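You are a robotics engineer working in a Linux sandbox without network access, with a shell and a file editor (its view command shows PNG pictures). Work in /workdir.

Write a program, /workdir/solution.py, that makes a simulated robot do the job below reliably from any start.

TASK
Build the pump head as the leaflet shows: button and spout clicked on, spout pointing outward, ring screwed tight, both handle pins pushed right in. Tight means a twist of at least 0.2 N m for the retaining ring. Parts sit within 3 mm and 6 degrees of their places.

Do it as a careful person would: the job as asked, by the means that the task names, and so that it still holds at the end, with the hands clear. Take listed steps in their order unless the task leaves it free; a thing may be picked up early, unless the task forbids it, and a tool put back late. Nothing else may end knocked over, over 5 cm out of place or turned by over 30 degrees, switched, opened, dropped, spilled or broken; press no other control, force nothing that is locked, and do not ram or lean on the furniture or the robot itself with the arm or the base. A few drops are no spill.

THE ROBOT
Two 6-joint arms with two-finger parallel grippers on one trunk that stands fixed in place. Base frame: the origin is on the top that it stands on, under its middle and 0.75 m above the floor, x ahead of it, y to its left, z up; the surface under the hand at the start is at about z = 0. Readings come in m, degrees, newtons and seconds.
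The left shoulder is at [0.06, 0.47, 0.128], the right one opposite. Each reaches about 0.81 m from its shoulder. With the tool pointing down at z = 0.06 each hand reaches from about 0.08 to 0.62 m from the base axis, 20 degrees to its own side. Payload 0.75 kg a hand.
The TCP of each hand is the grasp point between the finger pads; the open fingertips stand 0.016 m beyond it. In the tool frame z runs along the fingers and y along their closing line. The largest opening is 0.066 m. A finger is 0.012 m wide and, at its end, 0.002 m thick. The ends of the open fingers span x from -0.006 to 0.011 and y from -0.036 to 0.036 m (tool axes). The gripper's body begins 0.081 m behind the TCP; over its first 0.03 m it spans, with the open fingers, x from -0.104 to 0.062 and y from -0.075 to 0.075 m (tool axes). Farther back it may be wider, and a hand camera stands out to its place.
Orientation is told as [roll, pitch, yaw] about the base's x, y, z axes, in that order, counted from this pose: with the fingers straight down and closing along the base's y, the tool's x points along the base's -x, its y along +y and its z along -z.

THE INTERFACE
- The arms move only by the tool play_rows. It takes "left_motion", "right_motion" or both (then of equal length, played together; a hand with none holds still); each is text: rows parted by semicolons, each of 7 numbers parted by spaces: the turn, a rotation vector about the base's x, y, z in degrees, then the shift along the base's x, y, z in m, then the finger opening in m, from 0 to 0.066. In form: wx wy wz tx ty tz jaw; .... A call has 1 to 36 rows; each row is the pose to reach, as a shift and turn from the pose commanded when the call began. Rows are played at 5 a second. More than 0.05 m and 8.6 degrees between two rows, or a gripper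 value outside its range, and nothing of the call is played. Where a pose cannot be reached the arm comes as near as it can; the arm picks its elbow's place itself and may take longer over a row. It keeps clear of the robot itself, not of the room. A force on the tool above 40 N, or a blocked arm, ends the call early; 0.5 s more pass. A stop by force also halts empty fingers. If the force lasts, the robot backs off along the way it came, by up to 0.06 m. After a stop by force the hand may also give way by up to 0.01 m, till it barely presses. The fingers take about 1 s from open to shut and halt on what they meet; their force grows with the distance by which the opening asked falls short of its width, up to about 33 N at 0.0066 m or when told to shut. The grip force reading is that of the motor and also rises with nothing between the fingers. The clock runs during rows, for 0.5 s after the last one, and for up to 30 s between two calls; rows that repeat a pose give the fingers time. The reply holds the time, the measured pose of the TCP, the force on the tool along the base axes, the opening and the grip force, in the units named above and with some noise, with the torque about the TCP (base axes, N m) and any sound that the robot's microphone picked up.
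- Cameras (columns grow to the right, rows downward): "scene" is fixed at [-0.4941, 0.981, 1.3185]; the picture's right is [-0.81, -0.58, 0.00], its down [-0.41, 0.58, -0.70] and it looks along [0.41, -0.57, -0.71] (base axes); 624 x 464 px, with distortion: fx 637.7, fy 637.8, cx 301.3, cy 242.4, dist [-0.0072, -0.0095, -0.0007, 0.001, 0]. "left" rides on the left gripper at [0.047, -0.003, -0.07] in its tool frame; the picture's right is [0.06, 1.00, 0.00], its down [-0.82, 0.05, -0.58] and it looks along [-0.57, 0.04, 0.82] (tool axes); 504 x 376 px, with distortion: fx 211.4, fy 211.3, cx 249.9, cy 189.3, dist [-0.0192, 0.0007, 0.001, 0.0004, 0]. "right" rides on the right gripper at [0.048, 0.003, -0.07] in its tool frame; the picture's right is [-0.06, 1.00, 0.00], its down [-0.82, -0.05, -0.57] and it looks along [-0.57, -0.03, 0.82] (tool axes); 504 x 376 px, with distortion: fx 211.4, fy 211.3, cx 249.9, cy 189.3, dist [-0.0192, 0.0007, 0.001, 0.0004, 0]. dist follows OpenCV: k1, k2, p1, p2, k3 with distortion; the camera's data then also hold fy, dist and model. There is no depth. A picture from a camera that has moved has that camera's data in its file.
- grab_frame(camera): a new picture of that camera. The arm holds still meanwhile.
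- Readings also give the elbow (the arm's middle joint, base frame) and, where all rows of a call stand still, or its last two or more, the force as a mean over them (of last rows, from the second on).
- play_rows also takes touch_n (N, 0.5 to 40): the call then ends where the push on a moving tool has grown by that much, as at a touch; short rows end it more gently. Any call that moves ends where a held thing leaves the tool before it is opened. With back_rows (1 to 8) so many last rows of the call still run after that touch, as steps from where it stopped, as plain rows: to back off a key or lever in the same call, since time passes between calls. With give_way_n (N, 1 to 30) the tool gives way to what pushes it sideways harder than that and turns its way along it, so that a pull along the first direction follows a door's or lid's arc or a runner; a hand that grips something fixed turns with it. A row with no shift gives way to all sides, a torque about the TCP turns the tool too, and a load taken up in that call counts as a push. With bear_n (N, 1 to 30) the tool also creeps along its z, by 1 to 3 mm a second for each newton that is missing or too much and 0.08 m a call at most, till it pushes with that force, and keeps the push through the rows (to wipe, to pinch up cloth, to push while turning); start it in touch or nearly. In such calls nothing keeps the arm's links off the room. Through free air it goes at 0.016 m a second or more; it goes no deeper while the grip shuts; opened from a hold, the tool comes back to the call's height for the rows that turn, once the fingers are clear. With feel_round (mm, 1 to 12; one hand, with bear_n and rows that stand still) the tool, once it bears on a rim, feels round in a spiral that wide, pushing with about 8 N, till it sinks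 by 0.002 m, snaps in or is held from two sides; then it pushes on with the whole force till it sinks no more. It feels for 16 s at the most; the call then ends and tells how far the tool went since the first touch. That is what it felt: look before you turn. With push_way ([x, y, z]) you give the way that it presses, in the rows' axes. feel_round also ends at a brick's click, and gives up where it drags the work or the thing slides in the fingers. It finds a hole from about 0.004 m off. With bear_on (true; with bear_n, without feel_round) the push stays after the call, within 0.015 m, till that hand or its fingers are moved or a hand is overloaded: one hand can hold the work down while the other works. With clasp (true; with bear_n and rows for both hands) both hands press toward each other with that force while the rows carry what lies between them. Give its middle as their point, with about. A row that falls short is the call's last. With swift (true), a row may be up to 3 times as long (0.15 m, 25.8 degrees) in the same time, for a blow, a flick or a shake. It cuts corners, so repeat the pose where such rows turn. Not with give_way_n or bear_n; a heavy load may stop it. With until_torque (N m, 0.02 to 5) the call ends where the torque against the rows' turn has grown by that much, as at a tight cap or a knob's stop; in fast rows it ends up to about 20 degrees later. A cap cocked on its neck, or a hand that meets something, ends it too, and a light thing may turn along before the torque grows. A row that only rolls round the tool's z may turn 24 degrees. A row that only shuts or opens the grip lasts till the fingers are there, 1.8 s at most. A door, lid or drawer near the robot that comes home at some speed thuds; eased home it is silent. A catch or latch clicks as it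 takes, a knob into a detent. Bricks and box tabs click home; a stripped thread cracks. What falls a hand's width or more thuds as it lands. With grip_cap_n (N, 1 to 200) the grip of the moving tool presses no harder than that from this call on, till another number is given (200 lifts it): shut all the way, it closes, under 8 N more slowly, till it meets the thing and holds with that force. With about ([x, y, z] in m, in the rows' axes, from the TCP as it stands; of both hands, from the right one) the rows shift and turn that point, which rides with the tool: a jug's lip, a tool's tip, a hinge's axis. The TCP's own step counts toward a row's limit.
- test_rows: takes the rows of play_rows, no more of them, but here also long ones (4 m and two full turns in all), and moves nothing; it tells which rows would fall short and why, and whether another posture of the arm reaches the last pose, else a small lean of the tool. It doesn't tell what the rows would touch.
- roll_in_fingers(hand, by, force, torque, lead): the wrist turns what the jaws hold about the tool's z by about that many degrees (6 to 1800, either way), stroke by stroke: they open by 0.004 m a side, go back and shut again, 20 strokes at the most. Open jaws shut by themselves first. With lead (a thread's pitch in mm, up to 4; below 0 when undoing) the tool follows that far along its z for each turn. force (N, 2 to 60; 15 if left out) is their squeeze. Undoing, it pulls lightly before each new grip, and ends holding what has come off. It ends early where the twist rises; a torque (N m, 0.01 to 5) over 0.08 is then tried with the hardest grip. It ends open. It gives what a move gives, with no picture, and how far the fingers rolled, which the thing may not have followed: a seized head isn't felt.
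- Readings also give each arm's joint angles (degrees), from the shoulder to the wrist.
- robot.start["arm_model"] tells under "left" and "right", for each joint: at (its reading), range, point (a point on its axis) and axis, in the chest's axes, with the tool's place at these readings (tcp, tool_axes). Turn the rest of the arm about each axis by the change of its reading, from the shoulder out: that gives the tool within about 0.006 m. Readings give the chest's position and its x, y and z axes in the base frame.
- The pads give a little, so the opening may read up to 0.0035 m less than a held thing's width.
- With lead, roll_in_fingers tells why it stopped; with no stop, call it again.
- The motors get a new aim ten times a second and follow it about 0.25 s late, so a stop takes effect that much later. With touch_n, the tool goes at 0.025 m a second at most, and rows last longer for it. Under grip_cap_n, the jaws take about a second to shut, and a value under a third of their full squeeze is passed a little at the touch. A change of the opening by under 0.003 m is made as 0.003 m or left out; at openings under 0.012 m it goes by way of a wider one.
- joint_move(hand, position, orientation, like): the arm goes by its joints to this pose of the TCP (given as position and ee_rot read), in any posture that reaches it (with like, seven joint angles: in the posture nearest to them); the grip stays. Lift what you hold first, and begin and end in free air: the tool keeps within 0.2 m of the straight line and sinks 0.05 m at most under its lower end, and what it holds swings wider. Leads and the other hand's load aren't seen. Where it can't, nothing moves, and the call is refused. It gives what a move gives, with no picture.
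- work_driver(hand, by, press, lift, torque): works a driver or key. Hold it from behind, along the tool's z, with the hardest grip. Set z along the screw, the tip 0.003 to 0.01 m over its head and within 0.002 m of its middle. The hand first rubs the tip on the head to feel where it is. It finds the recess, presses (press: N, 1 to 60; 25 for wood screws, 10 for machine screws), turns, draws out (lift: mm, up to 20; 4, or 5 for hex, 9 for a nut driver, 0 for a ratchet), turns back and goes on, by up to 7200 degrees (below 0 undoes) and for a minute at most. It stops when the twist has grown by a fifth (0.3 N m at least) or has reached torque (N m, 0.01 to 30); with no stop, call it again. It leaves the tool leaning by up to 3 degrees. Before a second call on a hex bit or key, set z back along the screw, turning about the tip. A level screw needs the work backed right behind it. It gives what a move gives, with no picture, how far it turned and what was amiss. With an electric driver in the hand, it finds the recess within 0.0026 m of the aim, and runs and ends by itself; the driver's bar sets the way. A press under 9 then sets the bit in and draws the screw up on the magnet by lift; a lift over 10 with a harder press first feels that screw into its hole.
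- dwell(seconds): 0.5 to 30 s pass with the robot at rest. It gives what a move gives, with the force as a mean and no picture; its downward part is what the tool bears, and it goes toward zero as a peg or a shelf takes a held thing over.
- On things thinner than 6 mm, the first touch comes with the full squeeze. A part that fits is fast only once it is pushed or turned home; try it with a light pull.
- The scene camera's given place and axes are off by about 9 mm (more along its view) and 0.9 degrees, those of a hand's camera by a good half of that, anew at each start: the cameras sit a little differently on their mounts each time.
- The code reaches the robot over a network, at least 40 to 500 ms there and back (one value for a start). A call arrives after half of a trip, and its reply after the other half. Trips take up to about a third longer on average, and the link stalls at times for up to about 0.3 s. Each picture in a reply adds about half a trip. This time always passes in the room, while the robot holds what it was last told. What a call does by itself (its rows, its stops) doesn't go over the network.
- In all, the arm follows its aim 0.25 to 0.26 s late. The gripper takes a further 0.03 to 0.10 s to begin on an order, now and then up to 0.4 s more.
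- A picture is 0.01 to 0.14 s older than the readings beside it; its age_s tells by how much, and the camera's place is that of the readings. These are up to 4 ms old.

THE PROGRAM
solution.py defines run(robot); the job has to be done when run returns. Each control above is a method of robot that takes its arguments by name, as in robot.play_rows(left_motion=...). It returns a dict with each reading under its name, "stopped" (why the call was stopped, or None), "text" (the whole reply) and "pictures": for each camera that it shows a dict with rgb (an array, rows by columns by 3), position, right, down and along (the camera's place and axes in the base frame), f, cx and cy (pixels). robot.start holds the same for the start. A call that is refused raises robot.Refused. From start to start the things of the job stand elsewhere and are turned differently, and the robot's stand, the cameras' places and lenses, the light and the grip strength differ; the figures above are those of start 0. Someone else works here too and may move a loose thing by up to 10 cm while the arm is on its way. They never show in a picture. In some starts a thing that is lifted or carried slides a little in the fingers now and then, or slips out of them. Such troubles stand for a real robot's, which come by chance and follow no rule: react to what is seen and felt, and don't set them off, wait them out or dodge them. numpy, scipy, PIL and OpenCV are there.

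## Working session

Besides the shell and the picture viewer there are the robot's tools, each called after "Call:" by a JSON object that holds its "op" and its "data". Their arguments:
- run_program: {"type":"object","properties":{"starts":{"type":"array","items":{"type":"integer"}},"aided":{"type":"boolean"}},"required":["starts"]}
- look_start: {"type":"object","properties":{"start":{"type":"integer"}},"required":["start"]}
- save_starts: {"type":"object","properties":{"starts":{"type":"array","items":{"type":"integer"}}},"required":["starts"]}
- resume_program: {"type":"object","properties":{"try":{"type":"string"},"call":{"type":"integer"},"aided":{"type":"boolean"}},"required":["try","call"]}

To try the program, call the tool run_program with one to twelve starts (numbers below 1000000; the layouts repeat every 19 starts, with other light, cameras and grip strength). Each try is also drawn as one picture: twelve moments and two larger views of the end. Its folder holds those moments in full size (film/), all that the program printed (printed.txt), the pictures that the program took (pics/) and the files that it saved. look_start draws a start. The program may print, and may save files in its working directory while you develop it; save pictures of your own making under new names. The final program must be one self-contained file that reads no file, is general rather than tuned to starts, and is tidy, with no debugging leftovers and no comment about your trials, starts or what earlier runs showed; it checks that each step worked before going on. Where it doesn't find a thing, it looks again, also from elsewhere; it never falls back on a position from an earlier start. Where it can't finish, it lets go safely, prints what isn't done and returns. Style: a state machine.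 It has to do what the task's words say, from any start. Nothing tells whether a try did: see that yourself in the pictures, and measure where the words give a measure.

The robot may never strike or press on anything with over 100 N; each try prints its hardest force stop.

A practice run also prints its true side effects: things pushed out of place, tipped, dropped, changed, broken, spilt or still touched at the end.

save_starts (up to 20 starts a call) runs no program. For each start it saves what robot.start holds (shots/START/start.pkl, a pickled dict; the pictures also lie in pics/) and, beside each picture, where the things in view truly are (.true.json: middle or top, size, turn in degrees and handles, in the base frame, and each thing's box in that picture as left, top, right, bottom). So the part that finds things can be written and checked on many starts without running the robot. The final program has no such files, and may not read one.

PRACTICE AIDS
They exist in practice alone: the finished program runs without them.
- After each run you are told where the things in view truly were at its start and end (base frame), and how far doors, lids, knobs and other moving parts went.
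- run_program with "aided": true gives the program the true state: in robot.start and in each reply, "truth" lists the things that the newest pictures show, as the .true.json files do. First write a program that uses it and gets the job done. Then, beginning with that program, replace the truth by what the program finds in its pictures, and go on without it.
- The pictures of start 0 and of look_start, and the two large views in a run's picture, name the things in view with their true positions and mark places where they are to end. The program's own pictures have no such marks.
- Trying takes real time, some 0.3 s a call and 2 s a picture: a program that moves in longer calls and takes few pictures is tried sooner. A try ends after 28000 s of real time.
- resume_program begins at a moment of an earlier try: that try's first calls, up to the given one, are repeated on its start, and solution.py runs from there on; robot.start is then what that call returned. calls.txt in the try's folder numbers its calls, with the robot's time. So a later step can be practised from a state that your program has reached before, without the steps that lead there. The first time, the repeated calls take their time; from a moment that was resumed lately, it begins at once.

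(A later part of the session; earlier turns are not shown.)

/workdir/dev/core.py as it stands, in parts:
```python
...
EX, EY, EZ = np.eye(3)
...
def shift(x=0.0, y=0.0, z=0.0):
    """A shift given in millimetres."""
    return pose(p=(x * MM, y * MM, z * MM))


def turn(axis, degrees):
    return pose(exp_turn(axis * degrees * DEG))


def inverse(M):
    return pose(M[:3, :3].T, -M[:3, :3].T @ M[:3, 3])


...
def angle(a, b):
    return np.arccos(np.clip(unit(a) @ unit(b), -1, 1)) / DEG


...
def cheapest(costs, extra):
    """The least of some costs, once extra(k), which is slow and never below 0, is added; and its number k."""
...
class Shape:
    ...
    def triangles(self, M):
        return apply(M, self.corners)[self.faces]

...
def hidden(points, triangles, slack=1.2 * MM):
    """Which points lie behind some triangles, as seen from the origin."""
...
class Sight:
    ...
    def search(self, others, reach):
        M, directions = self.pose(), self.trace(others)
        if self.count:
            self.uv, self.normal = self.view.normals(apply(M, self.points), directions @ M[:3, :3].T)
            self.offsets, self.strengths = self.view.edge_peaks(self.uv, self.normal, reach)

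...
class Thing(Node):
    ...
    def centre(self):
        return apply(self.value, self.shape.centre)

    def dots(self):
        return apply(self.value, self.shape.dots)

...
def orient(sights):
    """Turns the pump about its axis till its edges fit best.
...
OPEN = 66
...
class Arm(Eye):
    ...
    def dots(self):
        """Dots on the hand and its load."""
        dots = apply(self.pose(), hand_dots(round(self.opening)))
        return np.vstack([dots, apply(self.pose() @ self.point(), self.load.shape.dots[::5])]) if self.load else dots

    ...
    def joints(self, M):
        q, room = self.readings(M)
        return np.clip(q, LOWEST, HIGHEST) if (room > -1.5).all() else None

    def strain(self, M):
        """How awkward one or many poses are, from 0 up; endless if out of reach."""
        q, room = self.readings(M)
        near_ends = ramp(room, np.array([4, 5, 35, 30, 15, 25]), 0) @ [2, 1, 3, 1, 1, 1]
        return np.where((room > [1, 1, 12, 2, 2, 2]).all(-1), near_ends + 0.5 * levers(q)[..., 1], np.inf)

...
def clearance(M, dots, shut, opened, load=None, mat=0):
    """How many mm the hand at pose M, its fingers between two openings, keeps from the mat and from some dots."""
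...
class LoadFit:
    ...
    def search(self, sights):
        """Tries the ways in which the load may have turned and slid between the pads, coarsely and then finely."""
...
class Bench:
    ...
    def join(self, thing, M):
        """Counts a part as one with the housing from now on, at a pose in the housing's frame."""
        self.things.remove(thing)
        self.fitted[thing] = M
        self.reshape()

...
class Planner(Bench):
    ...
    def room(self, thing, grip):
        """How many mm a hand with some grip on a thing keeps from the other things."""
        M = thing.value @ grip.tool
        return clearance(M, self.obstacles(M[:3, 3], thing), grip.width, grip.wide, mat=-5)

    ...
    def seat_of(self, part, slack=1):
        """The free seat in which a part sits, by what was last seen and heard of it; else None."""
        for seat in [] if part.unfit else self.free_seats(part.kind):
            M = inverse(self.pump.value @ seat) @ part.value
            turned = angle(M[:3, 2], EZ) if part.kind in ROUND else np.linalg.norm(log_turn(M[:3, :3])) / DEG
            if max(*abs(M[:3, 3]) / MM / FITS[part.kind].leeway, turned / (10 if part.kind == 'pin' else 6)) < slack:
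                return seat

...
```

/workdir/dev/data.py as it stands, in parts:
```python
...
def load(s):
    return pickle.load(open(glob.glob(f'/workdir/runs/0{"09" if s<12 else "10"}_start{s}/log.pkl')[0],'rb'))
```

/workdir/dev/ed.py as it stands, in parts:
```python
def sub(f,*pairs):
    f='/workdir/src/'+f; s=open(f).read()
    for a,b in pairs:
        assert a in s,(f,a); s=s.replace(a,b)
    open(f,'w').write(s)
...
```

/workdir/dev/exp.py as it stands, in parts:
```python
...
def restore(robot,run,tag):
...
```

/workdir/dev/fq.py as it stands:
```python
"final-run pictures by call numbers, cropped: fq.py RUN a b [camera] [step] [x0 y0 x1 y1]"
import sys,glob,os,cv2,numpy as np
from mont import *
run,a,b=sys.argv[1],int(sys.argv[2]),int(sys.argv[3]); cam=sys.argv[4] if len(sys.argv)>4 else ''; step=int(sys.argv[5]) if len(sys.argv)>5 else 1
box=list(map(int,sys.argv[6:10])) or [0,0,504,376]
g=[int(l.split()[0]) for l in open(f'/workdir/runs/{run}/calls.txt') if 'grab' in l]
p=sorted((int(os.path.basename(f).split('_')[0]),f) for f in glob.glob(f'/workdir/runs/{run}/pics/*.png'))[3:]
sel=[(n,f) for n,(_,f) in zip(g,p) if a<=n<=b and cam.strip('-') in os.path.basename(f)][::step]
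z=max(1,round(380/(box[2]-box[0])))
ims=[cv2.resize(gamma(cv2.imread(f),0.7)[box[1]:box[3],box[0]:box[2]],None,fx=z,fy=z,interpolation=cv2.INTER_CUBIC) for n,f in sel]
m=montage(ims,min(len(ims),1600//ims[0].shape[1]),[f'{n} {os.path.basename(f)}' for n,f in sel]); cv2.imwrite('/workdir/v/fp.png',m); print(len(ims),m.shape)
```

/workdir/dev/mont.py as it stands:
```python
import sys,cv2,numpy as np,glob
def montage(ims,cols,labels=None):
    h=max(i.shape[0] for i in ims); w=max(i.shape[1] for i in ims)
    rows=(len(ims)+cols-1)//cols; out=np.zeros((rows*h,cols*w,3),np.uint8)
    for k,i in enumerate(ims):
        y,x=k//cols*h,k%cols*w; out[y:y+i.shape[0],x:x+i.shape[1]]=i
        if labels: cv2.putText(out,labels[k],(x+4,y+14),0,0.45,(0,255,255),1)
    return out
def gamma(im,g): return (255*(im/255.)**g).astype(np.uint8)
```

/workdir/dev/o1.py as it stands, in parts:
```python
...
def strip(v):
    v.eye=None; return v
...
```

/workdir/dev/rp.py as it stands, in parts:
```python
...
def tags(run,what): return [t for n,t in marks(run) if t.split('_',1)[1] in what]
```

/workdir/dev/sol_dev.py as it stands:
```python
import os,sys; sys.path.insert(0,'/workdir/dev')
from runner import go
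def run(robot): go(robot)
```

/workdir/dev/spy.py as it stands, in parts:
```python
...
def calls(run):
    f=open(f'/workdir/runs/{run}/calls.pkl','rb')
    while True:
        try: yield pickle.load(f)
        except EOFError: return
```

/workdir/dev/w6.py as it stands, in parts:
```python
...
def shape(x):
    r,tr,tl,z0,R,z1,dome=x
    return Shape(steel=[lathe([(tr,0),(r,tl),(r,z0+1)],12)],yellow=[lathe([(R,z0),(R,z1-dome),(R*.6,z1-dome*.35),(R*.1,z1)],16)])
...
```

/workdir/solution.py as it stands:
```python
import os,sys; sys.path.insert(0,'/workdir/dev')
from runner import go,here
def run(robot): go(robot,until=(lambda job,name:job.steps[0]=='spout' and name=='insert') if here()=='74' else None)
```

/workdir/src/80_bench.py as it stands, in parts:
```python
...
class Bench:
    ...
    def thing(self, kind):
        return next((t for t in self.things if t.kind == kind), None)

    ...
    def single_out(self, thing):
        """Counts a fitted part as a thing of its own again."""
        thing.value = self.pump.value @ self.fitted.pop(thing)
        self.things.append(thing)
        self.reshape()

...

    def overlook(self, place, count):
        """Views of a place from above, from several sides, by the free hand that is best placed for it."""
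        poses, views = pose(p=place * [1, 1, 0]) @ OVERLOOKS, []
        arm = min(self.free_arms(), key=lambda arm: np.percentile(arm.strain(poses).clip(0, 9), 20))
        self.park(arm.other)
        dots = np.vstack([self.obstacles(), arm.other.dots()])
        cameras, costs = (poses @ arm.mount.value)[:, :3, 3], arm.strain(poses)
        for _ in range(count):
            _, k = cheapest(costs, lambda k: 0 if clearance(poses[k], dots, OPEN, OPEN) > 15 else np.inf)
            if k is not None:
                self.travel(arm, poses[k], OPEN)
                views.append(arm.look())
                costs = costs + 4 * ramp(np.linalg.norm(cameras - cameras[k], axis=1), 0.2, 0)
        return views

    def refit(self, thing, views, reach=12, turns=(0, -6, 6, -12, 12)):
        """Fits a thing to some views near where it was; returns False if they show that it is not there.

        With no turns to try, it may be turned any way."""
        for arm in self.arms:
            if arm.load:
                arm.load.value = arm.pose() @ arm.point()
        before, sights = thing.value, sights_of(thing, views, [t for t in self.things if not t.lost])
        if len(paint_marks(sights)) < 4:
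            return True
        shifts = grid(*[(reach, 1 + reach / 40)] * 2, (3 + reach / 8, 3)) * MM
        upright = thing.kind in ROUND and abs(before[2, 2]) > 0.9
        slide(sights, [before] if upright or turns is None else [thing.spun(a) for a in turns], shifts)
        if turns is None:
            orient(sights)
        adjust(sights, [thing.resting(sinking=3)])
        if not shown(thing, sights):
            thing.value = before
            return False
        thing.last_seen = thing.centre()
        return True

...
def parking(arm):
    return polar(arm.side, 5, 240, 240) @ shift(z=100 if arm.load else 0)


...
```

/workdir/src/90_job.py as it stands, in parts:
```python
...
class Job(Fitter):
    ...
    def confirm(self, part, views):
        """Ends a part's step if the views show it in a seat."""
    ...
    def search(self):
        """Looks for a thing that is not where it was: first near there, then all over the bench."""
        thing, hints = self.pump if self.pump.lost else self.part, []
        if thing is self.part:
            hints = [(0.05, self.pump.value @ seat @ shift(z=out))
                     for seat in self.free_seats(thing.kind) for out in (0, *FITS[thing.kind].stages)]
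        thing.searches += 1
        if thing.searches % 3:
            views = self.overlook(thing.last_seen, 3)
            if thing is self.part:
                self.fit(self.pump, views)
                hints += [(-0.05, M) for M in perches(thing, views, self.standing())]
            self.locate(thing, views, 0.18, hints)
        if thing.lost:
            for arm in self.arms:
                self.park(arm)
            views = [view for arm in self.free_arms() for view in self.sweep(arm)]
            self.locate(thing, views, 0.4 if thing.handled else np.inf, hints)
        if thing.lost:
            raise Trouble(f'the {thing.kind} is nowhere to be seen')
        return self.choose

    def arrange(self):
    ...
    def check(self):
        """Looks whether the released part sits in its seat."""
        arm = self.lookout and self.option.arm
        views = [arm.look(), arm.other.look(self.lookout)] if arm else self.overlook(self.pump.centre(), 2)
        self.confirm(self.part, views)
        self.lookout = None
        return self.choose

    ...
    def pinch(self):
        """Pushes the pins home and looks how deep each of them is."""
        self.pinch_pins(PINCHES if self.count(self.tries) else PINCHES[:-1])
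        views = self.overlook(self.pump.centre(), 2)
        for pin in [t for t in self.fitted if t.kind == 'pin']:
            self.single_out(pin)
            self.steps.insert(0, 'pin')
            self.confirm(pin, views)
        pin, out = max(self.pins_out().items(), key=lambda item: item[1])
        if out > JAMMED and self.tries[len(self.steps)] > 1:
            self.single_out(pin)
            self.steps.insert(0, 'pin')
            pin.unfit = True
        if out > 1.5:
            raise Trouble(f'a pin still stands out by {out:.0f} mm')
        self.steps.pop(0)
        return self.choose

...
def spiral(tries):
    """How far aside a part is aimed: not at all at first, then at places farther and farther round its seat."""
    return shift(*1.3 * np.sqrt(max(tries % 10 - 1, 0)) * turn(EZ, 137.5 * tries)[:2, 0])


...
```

View /workdir/v/fp.png

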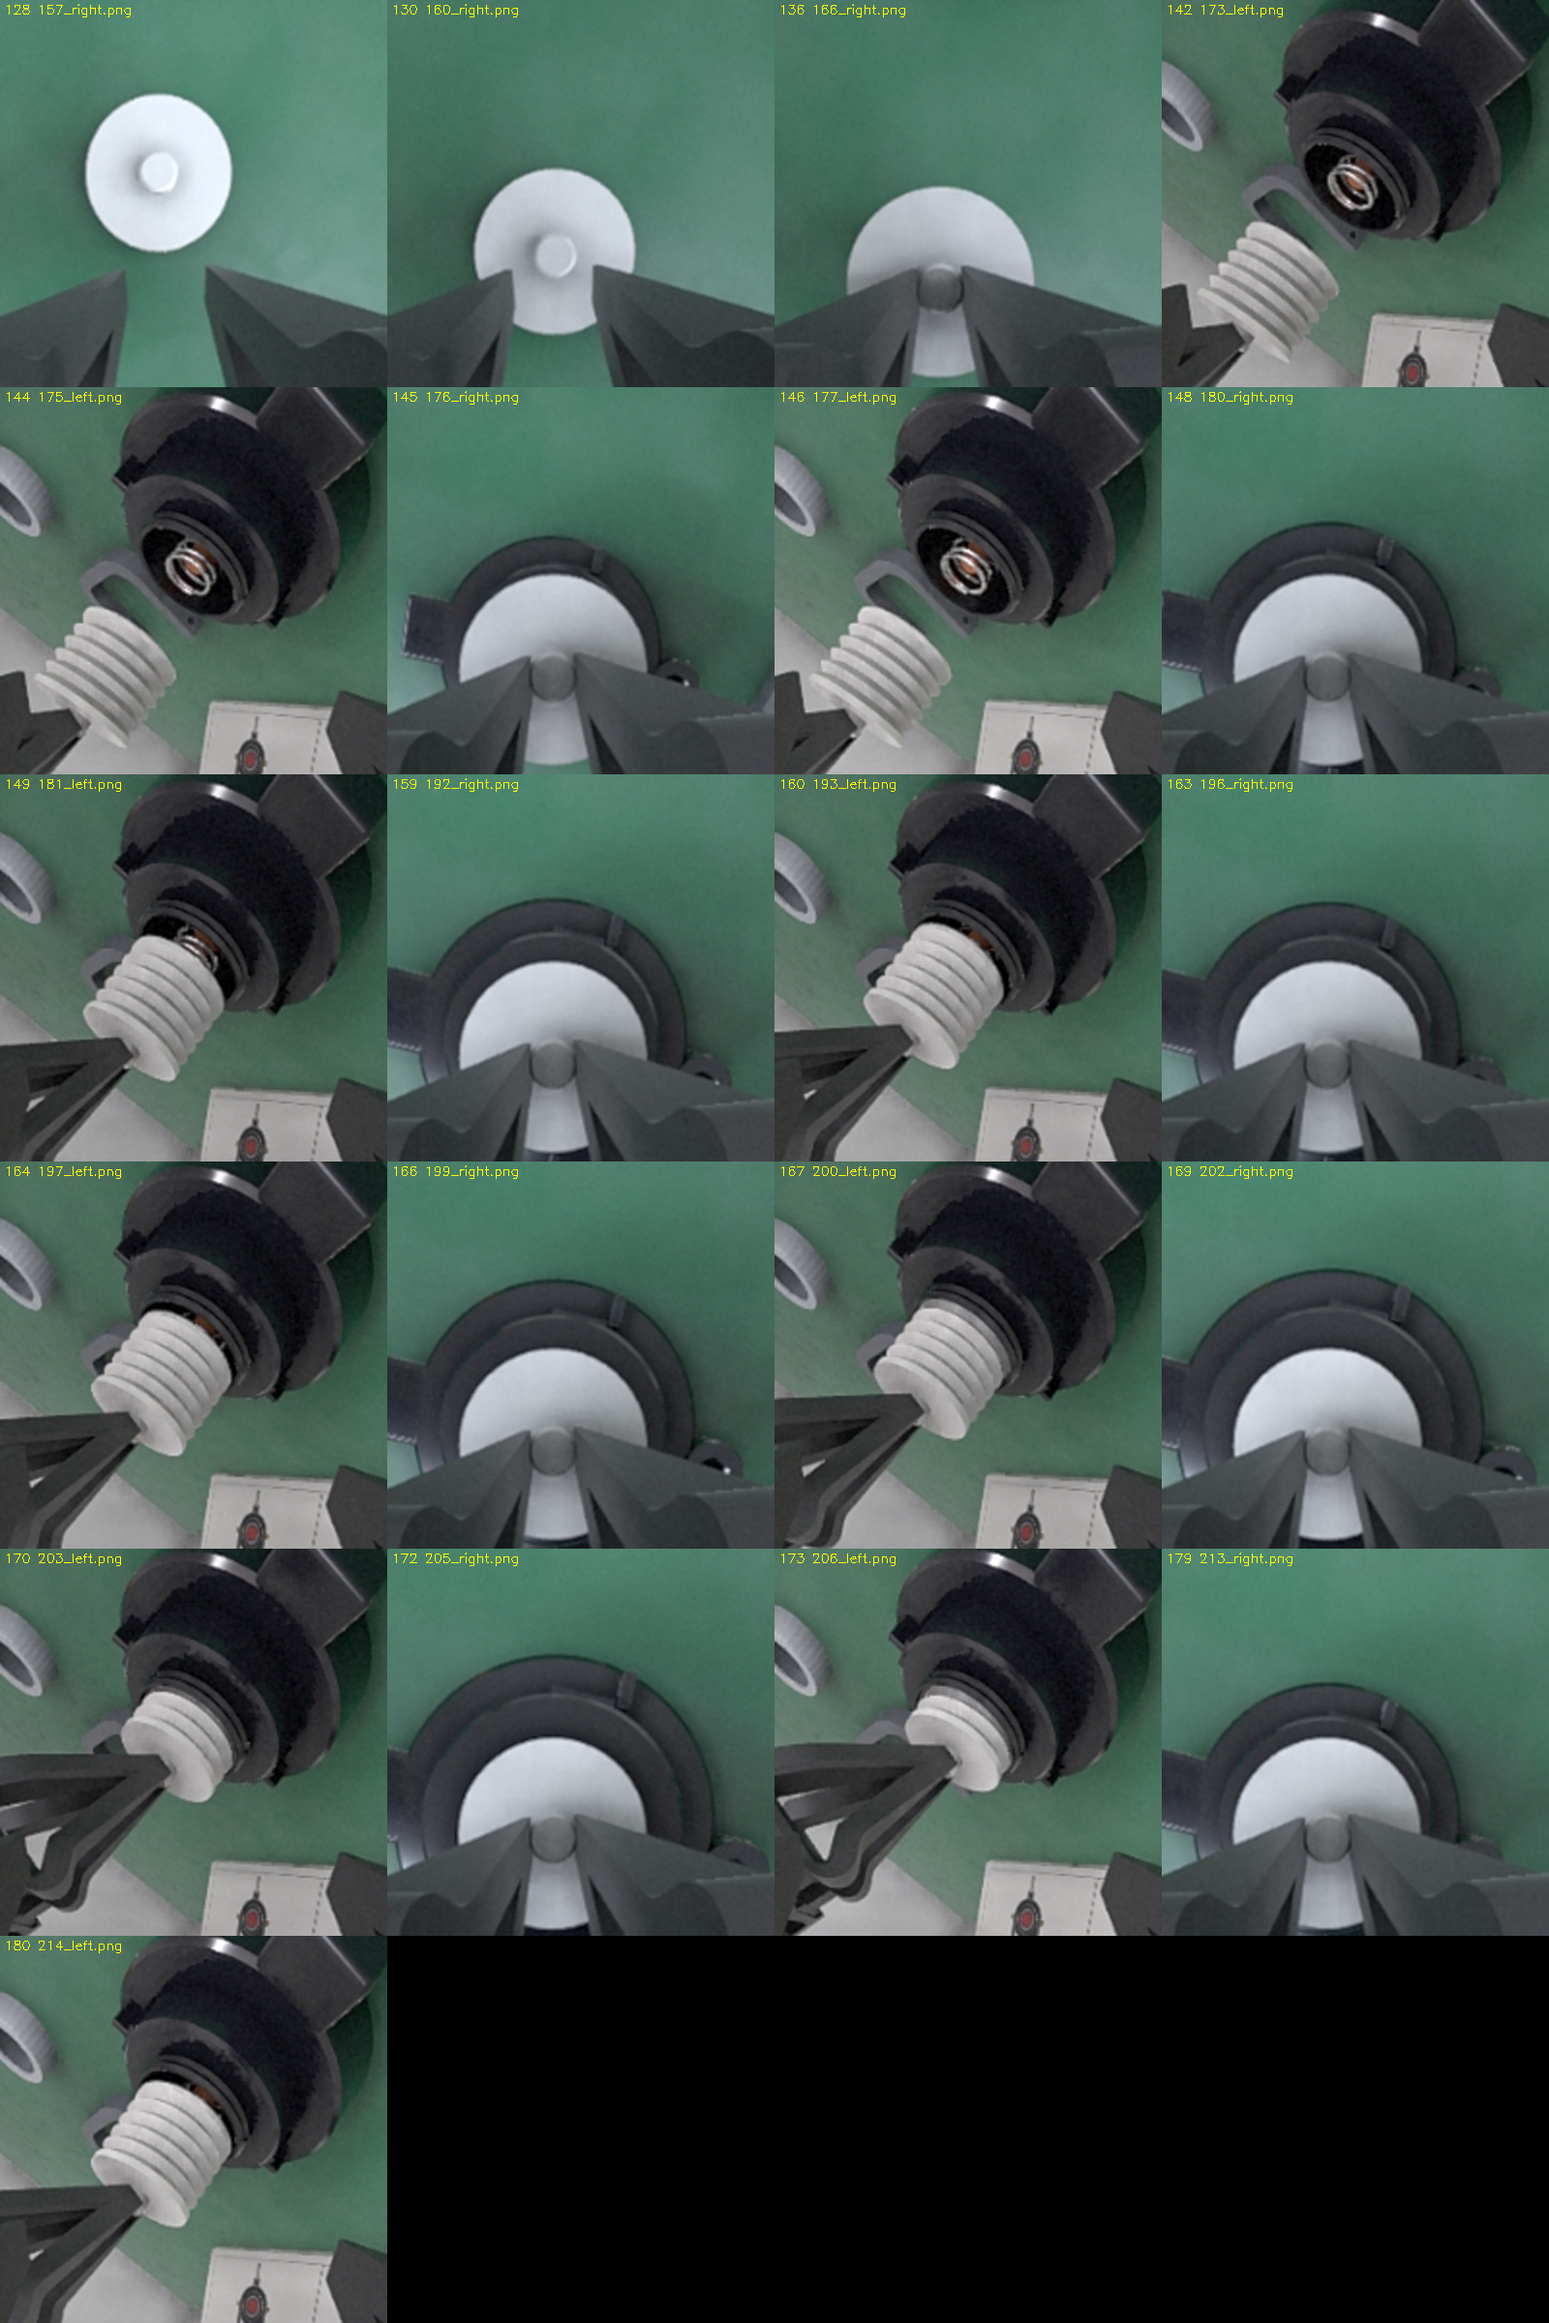

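```bash
cd /workdir/dev; python3 - <<'E'
import glob,re,numpy as np
for f in sorted(sum((glob.glob(f'../runs/{r}_*/log.txt') for r in('035','037','038','039','040','042')),[])):
    on=False; Z=[]
    for l in open(f):
        if l.startswith('=='):
            on="insert ['bellows']" in l
            if on: Z.append('|')
        elif on and l.strip().startswith('watch') and '!!' not in l:
            m=re.search(r'\[([^\]]*)\]',l)
            v=list(map(float,m.group(1).split())); t=re.search(r'true \((\S+) (\S+) (\S+) y\S+ t(\d+)',l)
            if len(v)==6 and v[2]<14: Z.append('%.1f(z%s t%s;%.1f,%.1f)'%(v[2],t and t.group(3),t and t.group(4),v[0],v[1]))
    s=' '.join(Z)
    if len([z for z in Z if z!='|'])>2: print(f.split('/')[2],s[:400])
    else: print(end=(re.findall(r'-?[\d.]+\(z\d+',s) or ['-'])[-1]+' ')
E
```

```text
1.0(z44 -0.1(z44 1.6(z47 1.8(z45 1.2(z45 2.0(z44 0.9(z44 0.7(z45 0.7(z43 0.7(z44 0.8(z43 0.7(z43 037_start21 | 6.4(z49 t4;-0.8,0.1) 12.5(z55 t0;0.3,-0.7) 2.7(z45 t0;0.4,-0.6)
1.1(z44 0.8(z43 0.2(z43 1.5(z44 1.6(z44 1.4(z44 1.8(z45 0.9(z44 0.4(z43 - - - 1.0(z44 1.8(z44 1.2(z44 0.4(z43 0.4(z43 - - - 2.1(z45 - 1.0(z44 039_start56 | 12.9(z56 t0;0.5,0.9) 6.2(z49 t5;-0.6,-2.2) 1.1(z44 t1;-0.9,-0.2)
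0.5(z44 1.5(z44 1.4(z45 - 1.3(z44 0.9(z43 2.3(z45 2.3(z45 0.6(z43 1.2(z44 0.8(z43 0.9(z44 1.2(z44 1.4(z44 1.7(z44 
```

```bash
cd /workdir/dev; python3 - <<'E'
import cv2,glob,os,numpy as np,json
from mont import *
run='041_start77'
g=[int(l.split()[0]) for l in open(f'/workdir/runs/{run}/calls.txt') if 'grab' in l]
p=sorted((int(os.path.basename(f).split('_')[0]),f) for f in glob.glob(f'/workdir/runs/{run}/pics/*.png'))[3:]
P=dict(zip(g,[f for _,f in p]))
print([(n,*np.round(np.array(json.load(open(f[:-3]+'json'))['position'])*1000).astype(int).tolist()) for n,f in P.items() if 145<n<342 and 'right' in f])
E
grep -A22 "insert \['bellows'\]" ../runs/037_start21/log.txt | cut -c1-190;  grep -A22 "insert \['bellows'\]" ../runs/039_start56/log.txt | cut -c1-190
```

```text
[(148, 383, 36, 196), (159, 382, 36, 190), (163, 383, 36, 190), (166, 381, 36, 182), (169, 382, 36, 167), (172, 382, 36, 161), (179, 382, 37, 190), (186, 376, 35, 191), (189, 377, 35, 182), (192, 377, 35, 167), (195, 377, 36, 162), (203, 378, 37, 191), (206, 378, 36, 182), (209, 378, 38, 168), (212, 378, 39, 162), (215, 376, 38, 191), (222, 371, 37, 191), (225, 372, 38, 189), (230, 375, 35, 191), (233, 376, 36, 189), (248, 374, 37, 223), (251, 374, 38, 197), (257, 373, 41, 192), (260, 374, 40, 188), (266, 373, 38, 191), (274, 372, 38, 192), (277, 373, 38, 189), (281, 377, 41, 191), (284, 377, 42, 189), (288, 371, 41, 192), (291, 372, 43, 189), (296, 377, 38, 192), (299, 378, 38, 189), (317, 376, 40, 229), (320, 375, 40, 196), (328, 376, 41, 192), (331, 375, 41, 183), (334, 376, 42, 170), (337, 376, 41, 156), (341, 365, 36, 182)]
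== 143 t None insert ['bellows']
    fit housing sc [0.51] paint 0.81 at [275.  33.  26.] yaw 18 true (272 25 27 y107 t0)
    fit housing sc [0.5] paint 0.81 at [274.  33.  26.] yaw 18 true (272 25 27 y107 t0)
    watch 154 [ 1.4 -0.4 73.4 -0.4 -0.4 -0. ] sc [0.49 0.44 0.72 0.57 0.35 0.91] true (272 26 116 y10 t0) | (272 25 27 y107 t0)
    watch 157 [-1.3 -0.  41.7 -0.2  0.1  0.1] sc [0.51 0.45 0.69 0.7  0.79 0.77] true (272 24 85 y10 t0) | (272 25 27 y107 t0)
    watch 162 [-0.3  0.2 36.6  0.1  0.2  0.2] sc [0.51 0.45 0.7  0.77 0.79 0.78] true (271 24 79 y10 t0) | (272 25 27 y107 t0)
    watch 165 [-0.2  0.2 26.4  0.2  0.4  0.1] sc [0.51 0.46 0.67 0.74 0.78 0.85] true (272 25 69 y10 t0) | (272 25 27 y107 t0)
    watch 168 [ 0.5 -0.4 17.9 -0.2 -0.2  0.5] sc [0.52 0.47 0.63 0.75 0.72 0.77] true (272 26 61 y10 t0) | (272 25 27 y107 t0)
    watch 177 [-0.1  0.3 36.  -0.2 -0.3 -0.4] sc [0.5  0.45 0.7  0.77 0.81 0.8 ] true (272 25 79 y9 t0) | (272 25 27 y107 t0)
    watch 180 [-0.2  0.4 27.1  0.2  0.3 -0.3] sc [0.5  0.45 0.66 0.74 0.78 0.85] true (272 25 70 y9 t0) | (272 25 27 y107 t0)
    watch 183 [ 0.7 -0.1 14.1 -0.   0.1 -0.4] sc [0.49 0.48 0.63 0.75 0.66 0.76] true (272 26 57 y9 t0) | (272 26 27 y107 t0)
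    watch 186 [-0.8  0.1  6.4  0.  -0.6 -0.2] sc [0.51 0.47 0.52 0.62 0.64 0.74] true (273 29 49 y9 t4) | (273 29 27 y107 t0)
    watch 191 [ 1.3 -0.7 36.4  0.1 -2.5  0.9] sc [0.49 0.47 0.71 0.76 0.8  0.78] true (275 29 79 y8 t3) | (274 30 27 y107 t0)
    watch 197 [-0.  -1.8 36.3  0.2 -0.2 -3.8] sc [0.5  0.46 0.71 0.76 0.8  0.86] true (276 29 79 y3 t1) | (274 30 27 y107 t0)
    watch 200 [-0.5 -0.5 27.9  0.1  0.4 -0.2] sc [0.51 0.44 0.67 0.76 0.77 0.84] true (274 29 71 y7 t0) | (274 29 27 y107 t0)
    watch 203 [ 0.3 -0.7 12.5 -0.   0.1  0.3] sc [0.52 0.45 0.62 0.77 0.66 0.73] true (275 30 55 y7 t0) | (275 30 27 y107 t0)
    watch 206 [ 0.4 -0.6  2.7  0.1  0.1 -0.1] sc [0.5  0.42 0.65 0.69 0.64 0.74] true (276 30 45 y7 t0) | (276 30 27 y107 t0)
== 208 t 351.6 check ['bellows']
    fit housing sc [0.43 0.51] paint 0.88 at [278.  35.  28.] yaw 17 true (276 30 27 y107 t0)
    measure bellows off [ 0.4  0.2  0.3 -1.  -0.1  0.1] sc [0.63 0.75] paint 0.95 true (275 30 43 y7 t0) | (276 30 27 y107 t0)
== 210 t None arrange ['button']
== 210 t None fetch ['button']
    fit button sc [0.58] paint 0.80 at [129. -77.   9.] yaw -1 true (125 -80 9 y162 t0)
== 146 t None insert ['bellows']
    fit housing sc [0.42] paint 0.95 at [402.  77.  26.] yaw 40 true (400 77 27 y130 t0)
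    fit housing sc [0.4] paint 0.95 at [401.  77.  26.] yaw 38 true (400 77 27 y130 t0)
    watch 157 [-0.7 -0.4 72.7 -0.1  0.   0.4] sc [0.42 0.4  0.69 0.46 0.7  0.78] true (400 76 115 y21 t0) | (400 77 27 y130 t0)
    watch 160 [ 0.   0.2 43.9 -0.  -0.  -0.2] sc [0.45 0.41 0.69 0.44 0.61 0.71] true (399 77 86 y21 t0) | (400 77 27 y130 t0)
    watch 163 [-0.1 -0.2 36.7  0.1 -0.2 -0. ] sc [0.43 0.42 0.7  0.5  0.6  0.71] true (400 77 79 y21 t0) | (400 77 27 y130 t0)
    watch 166 [ 0.6  0.4 26.6  0.3 -0.2  0.3] sc [0.44 0.42 0.69 0.44 0.65 0.79] true (399 77 69 y21 t0) | (400 77 27 y130 t0)
    watch 169 [ 0.5  0.9 12.9  0.2 -0.1  0. ] sc [0.43 0.43 0.57 0.48 0.68 0.8 ] true (399 77 56 y20 t0) | (400 77 27 y130 t0)
    watch 172 [-0.6 -2.2  6.2 -0.6  0.2 -0.7] sc [0.44 0.45 0.59 0.29 0.67 0.79] true (399 77 49 y19 t5) | (399 78 27 y130 t0)
    watch 177 [-0.4  1.4 37.5  4.4 -1.2 -2.1] sc [0.44 0.43 0.74 0.5  0.63 0.73] true (398 77 80 y17 t4) | (398 78 27 y130 t0)
    watch 181 [ 0.1  0.2 37.5  0.2  0.1 -0.6] sc [0.44 0.43 0.76 0.44 0.58 0.82] true (397 78 80 y19 t0) | (398 78 27 y130 t0)
    watch 184 [-0.1 -0.7 26.   0.1 -0.2  0.1] sc [0.44 0.41 0.75 0.43 0.69 0.78] true (398 78 69 y19 t0) | (398 78 27 y130 t0)
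    watch 187 [-3.   0.8 20.4 -0.5  0.2 -0.3] sc [0.43 0.43 0.44 0.23 0.67 0.8 ] true (399 76 64 y19 t5) | (399 78 27 y130 t0)
    watch 192 [-1.1 -1.7 36.7 -0.  -0.2 -2.6] sc [0.45 0.43 0.73 0.45 0.63 0.78] true (399 79 79 y16 t3) | (398 79 27 y131 t0)
    watch 200 [ 0.1 -1.3 37.   0.3 -0.  -1.1] sc [0.44 0.44 0.75 0.47 0.66 0.72] true (399 80 80 y18 t2) | (398 79 27 y131 t0)
    watch 203 [-1.7 -1.9 33.7 -0.4  1.   0.3] sc [0.45 0.45 0.68 0.31 0.71 0.71] true (399 78 76 y17 t3) | (399 79 27 y131 t0)
    watch 206 [ 1.8  3.3 37.   3.2 -0.9 -0.2] sc [0.43 0.42 0.75 0.49 0.66 0.78] true (396 80 80 y17 t3) | (399 79 27 y131 t0)
    watch 209 [ 1.6  1.6 37.   0.1 -0.   0.1] sc [0.44 0.4  0.76 0.49 0.67 0.76] true (396 80 80 y17 t0) | (399 79 27 y131 t0)
    watch 212 [ 0.3  0.1 34.1 -0.4  0.   0. ] sc [0.42 0.42 0.72 0.3  0.67 0.83] true (398 79 76 y16 t3) | (399 79 27 y131 t0)
    watch 216 [-1.3  1.1 36.7  2.5 -0.8 -0.2] sc [0.43 0.42 0.74 0.46 0.69 0.78] true (399 77 79 y16 t3) | (399 79 27 y131 t0)
    watch 220 [-2.1 -0.1 36.9  0.1 -0.2 -0.7] sc [0.44 0.4  0.74 0.46 0.68 0.8 ] true (399 77 80 y15 t1) | (399 79 27 y131 t0)
    watch 223 [-1.4  0.3 26.3 -0.1 -0.2  0.1] sc [0.45 0.4  0.77 0.39 0.67 0.82] true (399 77 69 y16 t1) | (400 78 27 y131 t0)
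    watch 226 [-0.8  0.4 14.2  0.2 -0.2 -0.1] sc [0.45 0.38 0.76 0.35 0.67 0.81] true (400 77 57 y15 t1) | (400 78 27 y131 t0)
```

```bash
cd /workdir/dev; export OMP_NUM_THREADS=1 OPENBLAS_NUM_THREADS=1 PYTHONPATH=.:$PYTHONPATH; python3 - <<'E'
from ed import *
sub('80_bench.py',('''    def overlook(self, place, count):
        """Views of a place from above, from several sides, by the free hand that is best placed for it."""
''','''    def overlook(self, place, count, blindness=lambda camera: 0):
        """Views of a place from above, from several sides, by the free hand that is best placed for it."""
'''),('''            _, k = cheapest(costs, lambda k: 0 if clearance(poses[k], dots, OPEN, OPEN) > 15 else np.inf)
''','''            _, k = cheapest(costs, lambda k: blindness(cameras[k]) if clearance(poses[k], dots, OPEN, OPEN) > 15
                            else np.inf)
'''),('''    def refit(self, thing,''','''    def inspect(self, part):
        """Views of a part on the pump, from the sides on which the pump hides it least."""
        marks, covers = part.dots()[part.shape.few], self.pump.shape.triangles(self.pump.value)
        return self.overlook(part.centre(), 2, lambda camera: 12 * hidden(marks - camera, covers - camera).mean())

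    def refit(self, thing,'''))
sub('90_job.py',('''else self.overlook(self.pump.centre(), 2)
        self.confirm''','''else self.inspect(self.part)
        self.confirm'''),('''        views = self.overlook(self.pump.centre(), 2)
        for pin in''','''        for pin in'''),('self.confirm(pin, views)','self.confirm(pin, self.inspect(pin))'),
('''is nowhere to be seen')
        return self.choose''','''is nowhere to be seen')
        seated = thing is self.part and thing.searches < 3 and self.seat_of(thing, 3) is not None
        return self.check if seated else self.choose'''),
('''    return shift(*1.3 * np.sqrt(max(tries % 10 - 1, 0)) * turn(EZ, 137.5 * tries)[:2, 0])''',
'''    pitch = (0.7, 1, 1.3)[tries // 10 % 3]
    return shift(*pitch * np.sqrt(max(tries % 10 - 1, 0)) * turn(EZ, 137.5 * tries)[:2, 0])'''))
E
cd ..; python3 build.py; cd dev; python3 lint.py; cat > i1.py <<'E'
"which views inspect() picks for the pins, and how much of each head they show"
from rp import *
for run in sys.argv[1:]:
    job=restore(None,run,tags(run,['pinch'])[-1]); out=[]
    for pin in [t for t in job.fitted if t.kind=='pin']:
        job.single_out(pin); P=[]
        job.park=lambda a:None; job.travel=lambda arm,M,o:P.append((arm,M))
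        for a in job.arms: a.look=lambda:None; a.q=a.joints(parking(a))
        t=time.time(); job.inspect(pin); t=time.time()-t
        head=pin.dots()[pin.shape.dots[:,2]>0.025]; cov=job.pump.shape.triangles(job.pump.value)
        for arm,M in P:
            c=(M@arm.mount.value)[:3,3]; out.append('%s seen %.2f across %.0f strain %.1f |'%(arm.name[0],1-hidden(head-c,cov-c).mean(),angle(c-pin.centre(),pin.value[:3,2]),arm.strain(M)))
        out.append('%.1fs ||'%t); job.join(pin,inverse(job.pump.value)@pin.value)
    print(run,*out)
E
python3 i1.py 042_start77 037_start19 037_start21 037_start22 037_start23 037_start25 040_start62 040_start65
```

```text
self attrs never set: set()
set but never read: set()
long lines: [] 2473
042_start77 l seen 1.00 across 44 strain 0.2 | l seen 1.00 across 73 strain 0.4 | 0.2s || r seen 1.00 across 47 strain 0.2 | r seen 1.00 across 81 strain 0.4 | 0.2s ||Traceback (most recent call last):
  File "/workdir/dev/i1.py", line 4, in <module>
    job=restore(None,run,tags(run,['pinch'])[-1]); out=[]
                         ~~~~~~~~~~~~~~~~~~~^^^^
IndexError: list index out of range
```

```bash
cd /workdir/dev; export OMP_NUM_THREADS=1 OPENBLAS_NUM_THREADS=1 PYTHONPATH=.:$PYTHONPATH; python3 i1.py $(cd ../runs; ls 037_*/*pinch.pkl 040_*/*pinch.pkl | cut -d/ -f1 | uniq | head -12) | cut -c1-200; cat ../src/70_arm.py
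```

```text
037_start20 l seen 1.00 across 44 strain 0.2 | l seen 1.00 across 79 strain 0.3 | 0.2s || r seen 1.00 across 54 strain 0.2 | r seen 1.00 across 53 strain 0.2 | 0.2s ||
037_start21 l seen 1.00 across 53 strain 0.2 | l seen 1.00 across 62 strain 0.3 | 0.2s || r seen 1.00 across 52 strain 0.2 | r seen 1.00 across 72 strain 0.3 | 0.2s ||
037_start22 l seen 1.00 across 52 strain 0.2 | l seen 1.00 across 62 strain 0.3 | 0.2s || r seen 1.00 across 45 strain 0.2 | r seen 1.00 across 90 strain 0.4 | 0.2s ||
037_start23 l seen 1.00 across 46 strain 0.2 | l seen 1.00 across 76 strain 0.3 | 0.2s || r seen 1.00 across 45 strain 0.2 | r seen 1.00 across 77 strain 0.4 | 0.2s ||
037_start25 l seen 1.00 across 53 strain 0.2 | l seen 1.00 across 62 strain 0.3 | 0.2s || r seen 1.00 across 45 strain 0.2 | r seen 1.00 across 75 strain 0.4 | 0.2s ||
037_start26 r seen 1.00 across 93 strain 0.2 | r seen 1.00 across 105 strain 0.4 | 0.3s || r seen 1.00 across 59 strain 0.2 | r seen 1.00 across 56 strain 0.4 | 0.3s ||
037_start27 l seen 1.00 across 53 strain 0.2 | l seen 1.00 across 91 strain 0.4 | 0.2s || r seen 1.00 across 45 strain 0.2 | r seen 1.00 across 80 strain 0.3 | 0.2s ||
037_start29 l seen 1.00 across 52 strain 0.2 | l seen 1.00 across 53 strain 0.2 | 0.2s || r seen 1.00 across 46 strain 0.2 | r seen 1.00 across 77 strain 0.4 | 0.2s ||
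037_start36 l seen 1.00 across 53 strain 0.2 | l seen 1.00 across 62 strain 0.3 | 0.2s || r seen 1.00 across 46 strain 0.2 | r seen 1.00 across 77 strain 0.4 | 0.2s ||
040_start61 l seen 1.00 across 52 strain 0.2 | l seen 1.00 across 71 strain 0.3 | 0.2s || r seen 1.00 across 53 strain 0.2 | r seen 1.00 across 62 strain 0.3 | 0.2s ||
040_start62 l seen 1.00 across 46 strain 0.2 | l seen 1.00 across 81 strain 0.3 | 0.2s || r seen 1.00 across 52 strain 0.2 | r seen 1.00 across 54 strain 0.2 | 0.2s ||
040_start63 l seen 1.00 across 45 strain 0.2 | l seen 1.00 across 80 strain 0.4 | 0.2s || r seen 1.00 across 46 strain 0.2 | r seen 1.00 across 81 strain 0.4 | 0.2s ||
# ------------------------------------------------------------------------------------------- the arms

OPEN = 66
STIFFNESS = np.array([165, 265, 280, 52, 120, 20])            # N m for each radian that a joint is held back
JOINT_SETS = [3, 4, 5], [0, 3, 4, 5], [0, 2, 3, 4, 5], [0, 1, 3, 4, 5], [0, 1, 2, 3, 4, 5]   # the finest first


class Trouble(Exception):
    """A step did not go as it should."""


class Lost(Trouble):
    """A thing is not where it was thought to be."""

    def __init__(self, thing):
        super().__init__(f'the {thing.kind} is not where it was')
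        thing.lost = True


class Arm(Eye):
    """A soft arm. Its joints rest below their aim and stick, so each aim has to lead its joint."""

    def __init__(self, robot, name):
        super().__init__(name, robot.start)
        self.robot, self.other = robot, None
        self.load = self.grip = None                         # the thing in the hand and the grip on it
        self.taken = self.held = None                        # the grip's site in the tool's frame: last sure, and now
        self.asked, self.aim, self.clicks = OPEN, None, 0
        self.way_out = None                                  # while the hand is in a tight place: the pose to leave by
        self.read(robot.start)

    def read(self, reply):
        self.q = backward(self.side, read_pose(reply, self.name))
        self.opening = reply[self.name + '_gripper_width'] / MM
        self.torque, self.squeeze = np.array(reply[self.name + '_torque']), reply[self.name + '_grip_force']

    def pose(self):
        return self.tool(self.q)

    def point(self):
        """The load's pose in the tool's frame."""
        return self.held @ inverse(self.grip.site)

    def dots(self):
        """Dots on the hand and its load."""
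        dots = apply(self.pose(), hand_dots(round(self.opening)))
        return np.vstack([dots, apply(self.pose() @ self.point(), self.load.shape.dots[::5])]) if self.load else dots

    def load_box(self):
        """The box round the load in the tool's frame, in millimetres."""
        if self.load:
            corners = apply(self.point(), self.load.shape.corners) / MM
            return np.array([corners.min(0), corners.max(0)])

    def look(self, correction=None):
        """A new view, from where the joints put the camera; a correction of that place may be known."""
        view = self.view(self.robot.grab_frame(camera=self.name)['pictures'][self.name], self.q, self.opening)
        if correction:
            view.camera.value = correction.value @ view.camera.value
        beside = hand(round(self.other.opening)).triangles(inverse(view.camera.value) @ self.other.pose())
        view.cover(np.vstack([view.covers, beside]))
        return view

    def hand_sights(self, view, camera):
        """The sights of this hand, which rides with its camera, in a view of the other hand."""
        def slim_part(points, contour):
            return contour & (points[:, 2] > -45 * MM)
        tool = inverse(self.mount.value)
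        return [Sight(view, shape, camera, tool @ shift(y=side * self.opening / 2), choose=slim_part, most=MOST / 2)
                for side, shape in FINGERS.items()] + [Sight(view, HAND_BODY, camera, tool, weight=0)]

    # ---- reach

    def readings(self, M):
        """The joint readings at which the tool truly stands at one or many poses, and their room in degrees."""
        q = backward(self.side, M)
        q = 2 * q - self.true_joints(q)
        return q, np.minimum(q - LOWEST, HIGHEST - q) / DEG

    def joints(self, M):
        q, room = self.readings(M)
        return np.clip(q, LOWEST, HIGHEST) if (room > -1.5).all() else None

    def strain(self, M):
        """How awkward one or many poses are, from 0 up; endless if out of reach."""
        q, room = self.readings(M)
        near_ends = ramp(room, np.array([4, 5, 35, 30, 15, 25]), 0) @ [2, 1, 3, 1, 1, 1]
        return np.where((room > [1, 1, 12, 2, 2, 2]).all(-1), near_ends + 0.5 * levers(q)[..., 1], np.inf)

    def raised(self, M, height):
        """The joint readings for the pose M, lifted till fingers and load are above a height, and leant if need be."""
        ends = np.vstack([TIP_Z * EZ, *([box_corners(self.load_box())] if self.load else [])])
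        lowest = apply(M, ends * MM)[:, 2].min()
        outward = unit((M[:3, 3] - SHOULDER * [1, self.side, 1]) * [1, 1, 0])
        for lean in (0, 8, 16, 25, 35):
            q = self.joints(nudge(M, np.r_[EZ * max(0, height * MM - lowest), np.cross(outward, EZ) * lean * DEG]))
            if q is not None:
                return q

    # ---- orders

    def lead(self, q, way):
        """How far the aim has to lie from q to move each joint one way (-1 or 1), or to leave it at rest (0)."""
        load = levers(q)
        sag = np.array([0, 0.16, 0, 0, 0, 0]) + load * [0, 1.7, 0.47, 0.31, 0.16, 0]
        stick = np.array([0.13, 0.47, 0.38, 0.13, 0.2, 0.14]) + abs(load) * [0, 0.94, 0, 0, 0, 0]
        return (way * stick - sag) * DEG

    def home(self, q):
        """Goes to some joint readings by an absolute order, after which the aim is known exactly."""
        aim = q + self.lead(q, 0)
        M = forward(self.side, aim)
        angles = Rotation.from_matrix(M[:3, :3] @ DOWN[:3, :3]).as_euler('xyz', degrees=True)
        self.note(self.robot.joint_move(hand=self.name, position=M[:3, 3].tolist(), orientation=angles.tolist()), aim)

    def rows(self, aims):
        start = forward(self.side, self.aim)
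        steps = [gap(forward(self.side, q), start) for q in aims]
        return ';'.join('%.4f %.4f %.4f %.6f %.6f %.6f %.4f' % (*d[3:] / DEG, *d[:3], self.asked * MM) for d in steps)

    def play(self, aims, opening=None, others=None, **options):
        """Sends the aims as rows of one call, with the other arm's if there are any."""
        self.asked = self.asked if opening is None else min(opening, OPEN)
        orders = {self: aims, self.other: others} if others else {self: aims}
        reply = self.robot.play_rows(**{arm.name + '_motion': arm.rows(a) for arm, a in orders.items()}, **options)
        self.other.read(reply)
        for arm, a in orders.items():
            arm.note(reply, a[-1])
        self.clicks += len(re.findall('snap|click', reply['text']))
        if self.load and ('left the tool' in str(reply['stopped']) or self.opening < 0.4 * self.grip.width):
            raise Lost(self.drop())
        if reply['stopped']:
            raise Trouble(f"the {self.name} arm was stopped: {reply['stopped']}")

    def note(self, reply, aim):
        self.read(reply)
        if reply['stopped']:
            self.aim = self.q.copy()
        elif re.search('out of reach|f[ae]ll short', reply['text']):
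            self.aim = self.q + self.lead(self.q, 0)
        else:
            self.aim = np.array(aim)

    def drop(self):
        """Notes that the load has left the grip, and where; returns it. It may still be between the fingers."""
        thing, self.load, self.way_out = self.load, None, self.pose() @ shift(z=-30)
        thing.value = self.pose() @ self.point()
        thing.last_seen = thing.centre()
        return thing

    # ---- moves

    def step(self, change, rows=1):
        """Moves the joints by a small change and leaves them at rest."""
        q, way = self.q, ways(change)
        aims = [q + change * k / rows + self.lead(q, way) for k in [*range(rows + 1), rows, rows]]
        self.play(aims + [q + change + self.lead(q, 0)])

    def settle(self, goal, tolerance, point=np.eye(4), tries=8):
        """Steps till a pose that rides with the tool is at the goal, within a tolerance along the goal's axes."""
        scale = np.kron(np.eye(2), goal[:3, :3].T) / (UNITS * tolerance)[:, None]
        extra = np.zeros(6)
        for _ in range(tries):
            miss = scale @ gap(goal, self.pose() @ point)
            if abs(miss).max() < 1:
                return
            slopes = scale @ jacobian(self.side, self.true_joints(self.q), point)
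            for joints in JOINT_SETS:
                change = np.zeros(6)
                change[joints] = np.linalg.lstsq(slopes[:, joints], miss, rcond=None)[0]
                if abs(miss - slopes @ change).max() < 0.75:
                    break
            if abs(change).max() > 5 * DEG:
                self.line(goal @ inverse(point), speed=5)
                continue
            before = self.q
            self.step(change + extra * ways(change), 1 + int(abs(change).max() / (2 * DEG)))
            stuck = (change != 0) & (abs(self.q - before) < 0.04 * DEG)
            extra = np.where(stuck, np.minimum(extra + 0.07 * DEG, 0.3 * DEG), 0)

    def follow(self, path, opening=None, **options):
        """Plays a path of joint readings and leaves the joints at rest."""
        path = np.array([self.q, *path])
        way = ways(np.diff(path, axis=0))
        aims = [q + self.lead(q, w) for q, w in zip([*path, path[-1], path[-1]], [way[0], *way, way[-1], 0])]
        for part in np.array_split(aims, (len(aims) + 13) // 14):
            self.play(part, opening, **options)

    def swing(self, *corners, opening=None):
        """Goes through some joint readings, from each to the next on the shortest way of the joints."""
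        self.follow(joint_path([self.q, *corners]), opening, swift=True)

    def line(self, M, opening=None, speed=15):
        """Goes to the pose M on a straight line, by up to speed mm a row."""
        start = self.pose()
        d = gap(M, start)
        rows = int(1.3 * max(np.linalg.norm(d[:3]) / MM / speed, np.linalg.norm(d[3:]) / DEG / 5)) + 1
        path, room = self.readings(np.array([nudge(start, d * f) for f in eased(rows)]))
        if not (room > np.minimum(-0.8, room[0] - 0.3)).all():
            raise Trouble(f'the {self.name} arm cannot reach there')
        self.follow(path, opening)

    def leave(self):
        """Goes straight out of a tight place."""
        M, self.way_out = self.way_out, None
        self.line(M, speed=8)

    def pushing(self, force, point):
        """Aims that build up a force (N, base axes) at a pose that rides with the tool, and keep it a while."""
        q, slopes = self.q, jacobian(self.side, self.true_joints(self.q), point)
        way = ways(np.linalg.solve(slopes, np.r_[unit(force) * 2 * MM, 0, 0, 0]))
        return [q + self.lead(q, way) + slopes[:3].T @ force / STIFFNESS * min(1, k / 5) for k in range(8)]

    def easing(self):
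        """Aims that take all push off the tool."""
        return list(np.linspace(self.aim, self.q + self.lead(self.q, 0), 4)[1:])

    def fingers(self, opening):
        """Moves the fingers alone."""
        self.play([self.aim] * 3, opening)


def ways(change):
    return np.clip(change / (0.02 * DEG), -1, 1)


def joint_path(corners):
    """The rows of joint readings on a way through some corners, slower at each of them."""
    path = []
    for a, b in zip(corners, corners[1:]):
        turned = np.abs(b - a) / DEG
        if turned.max() > 0.01:
            rows = int(max(turned @ [0.21, 0.21, 0.17, 0.08, 0.08, 0], turned.sum() / 11)) + 2
            path += [a + (b - a) * f for f in eased(rows)]
    return path or corners[-1:]


def eased(n):
    """n fractions of a way, with a soft start and a soft end."""
    t = np.arange(1, n + 1) / n
    return t - 0.6 * np.sin(2 * np.pi * t) / (2 * np.pi)
```

```bash
cd /workdir; cp dev/sol_dev.py solution.py; rm -rf /tmp/src_043; cp -r src /tmp/src_043
```

```text
(no output)
```

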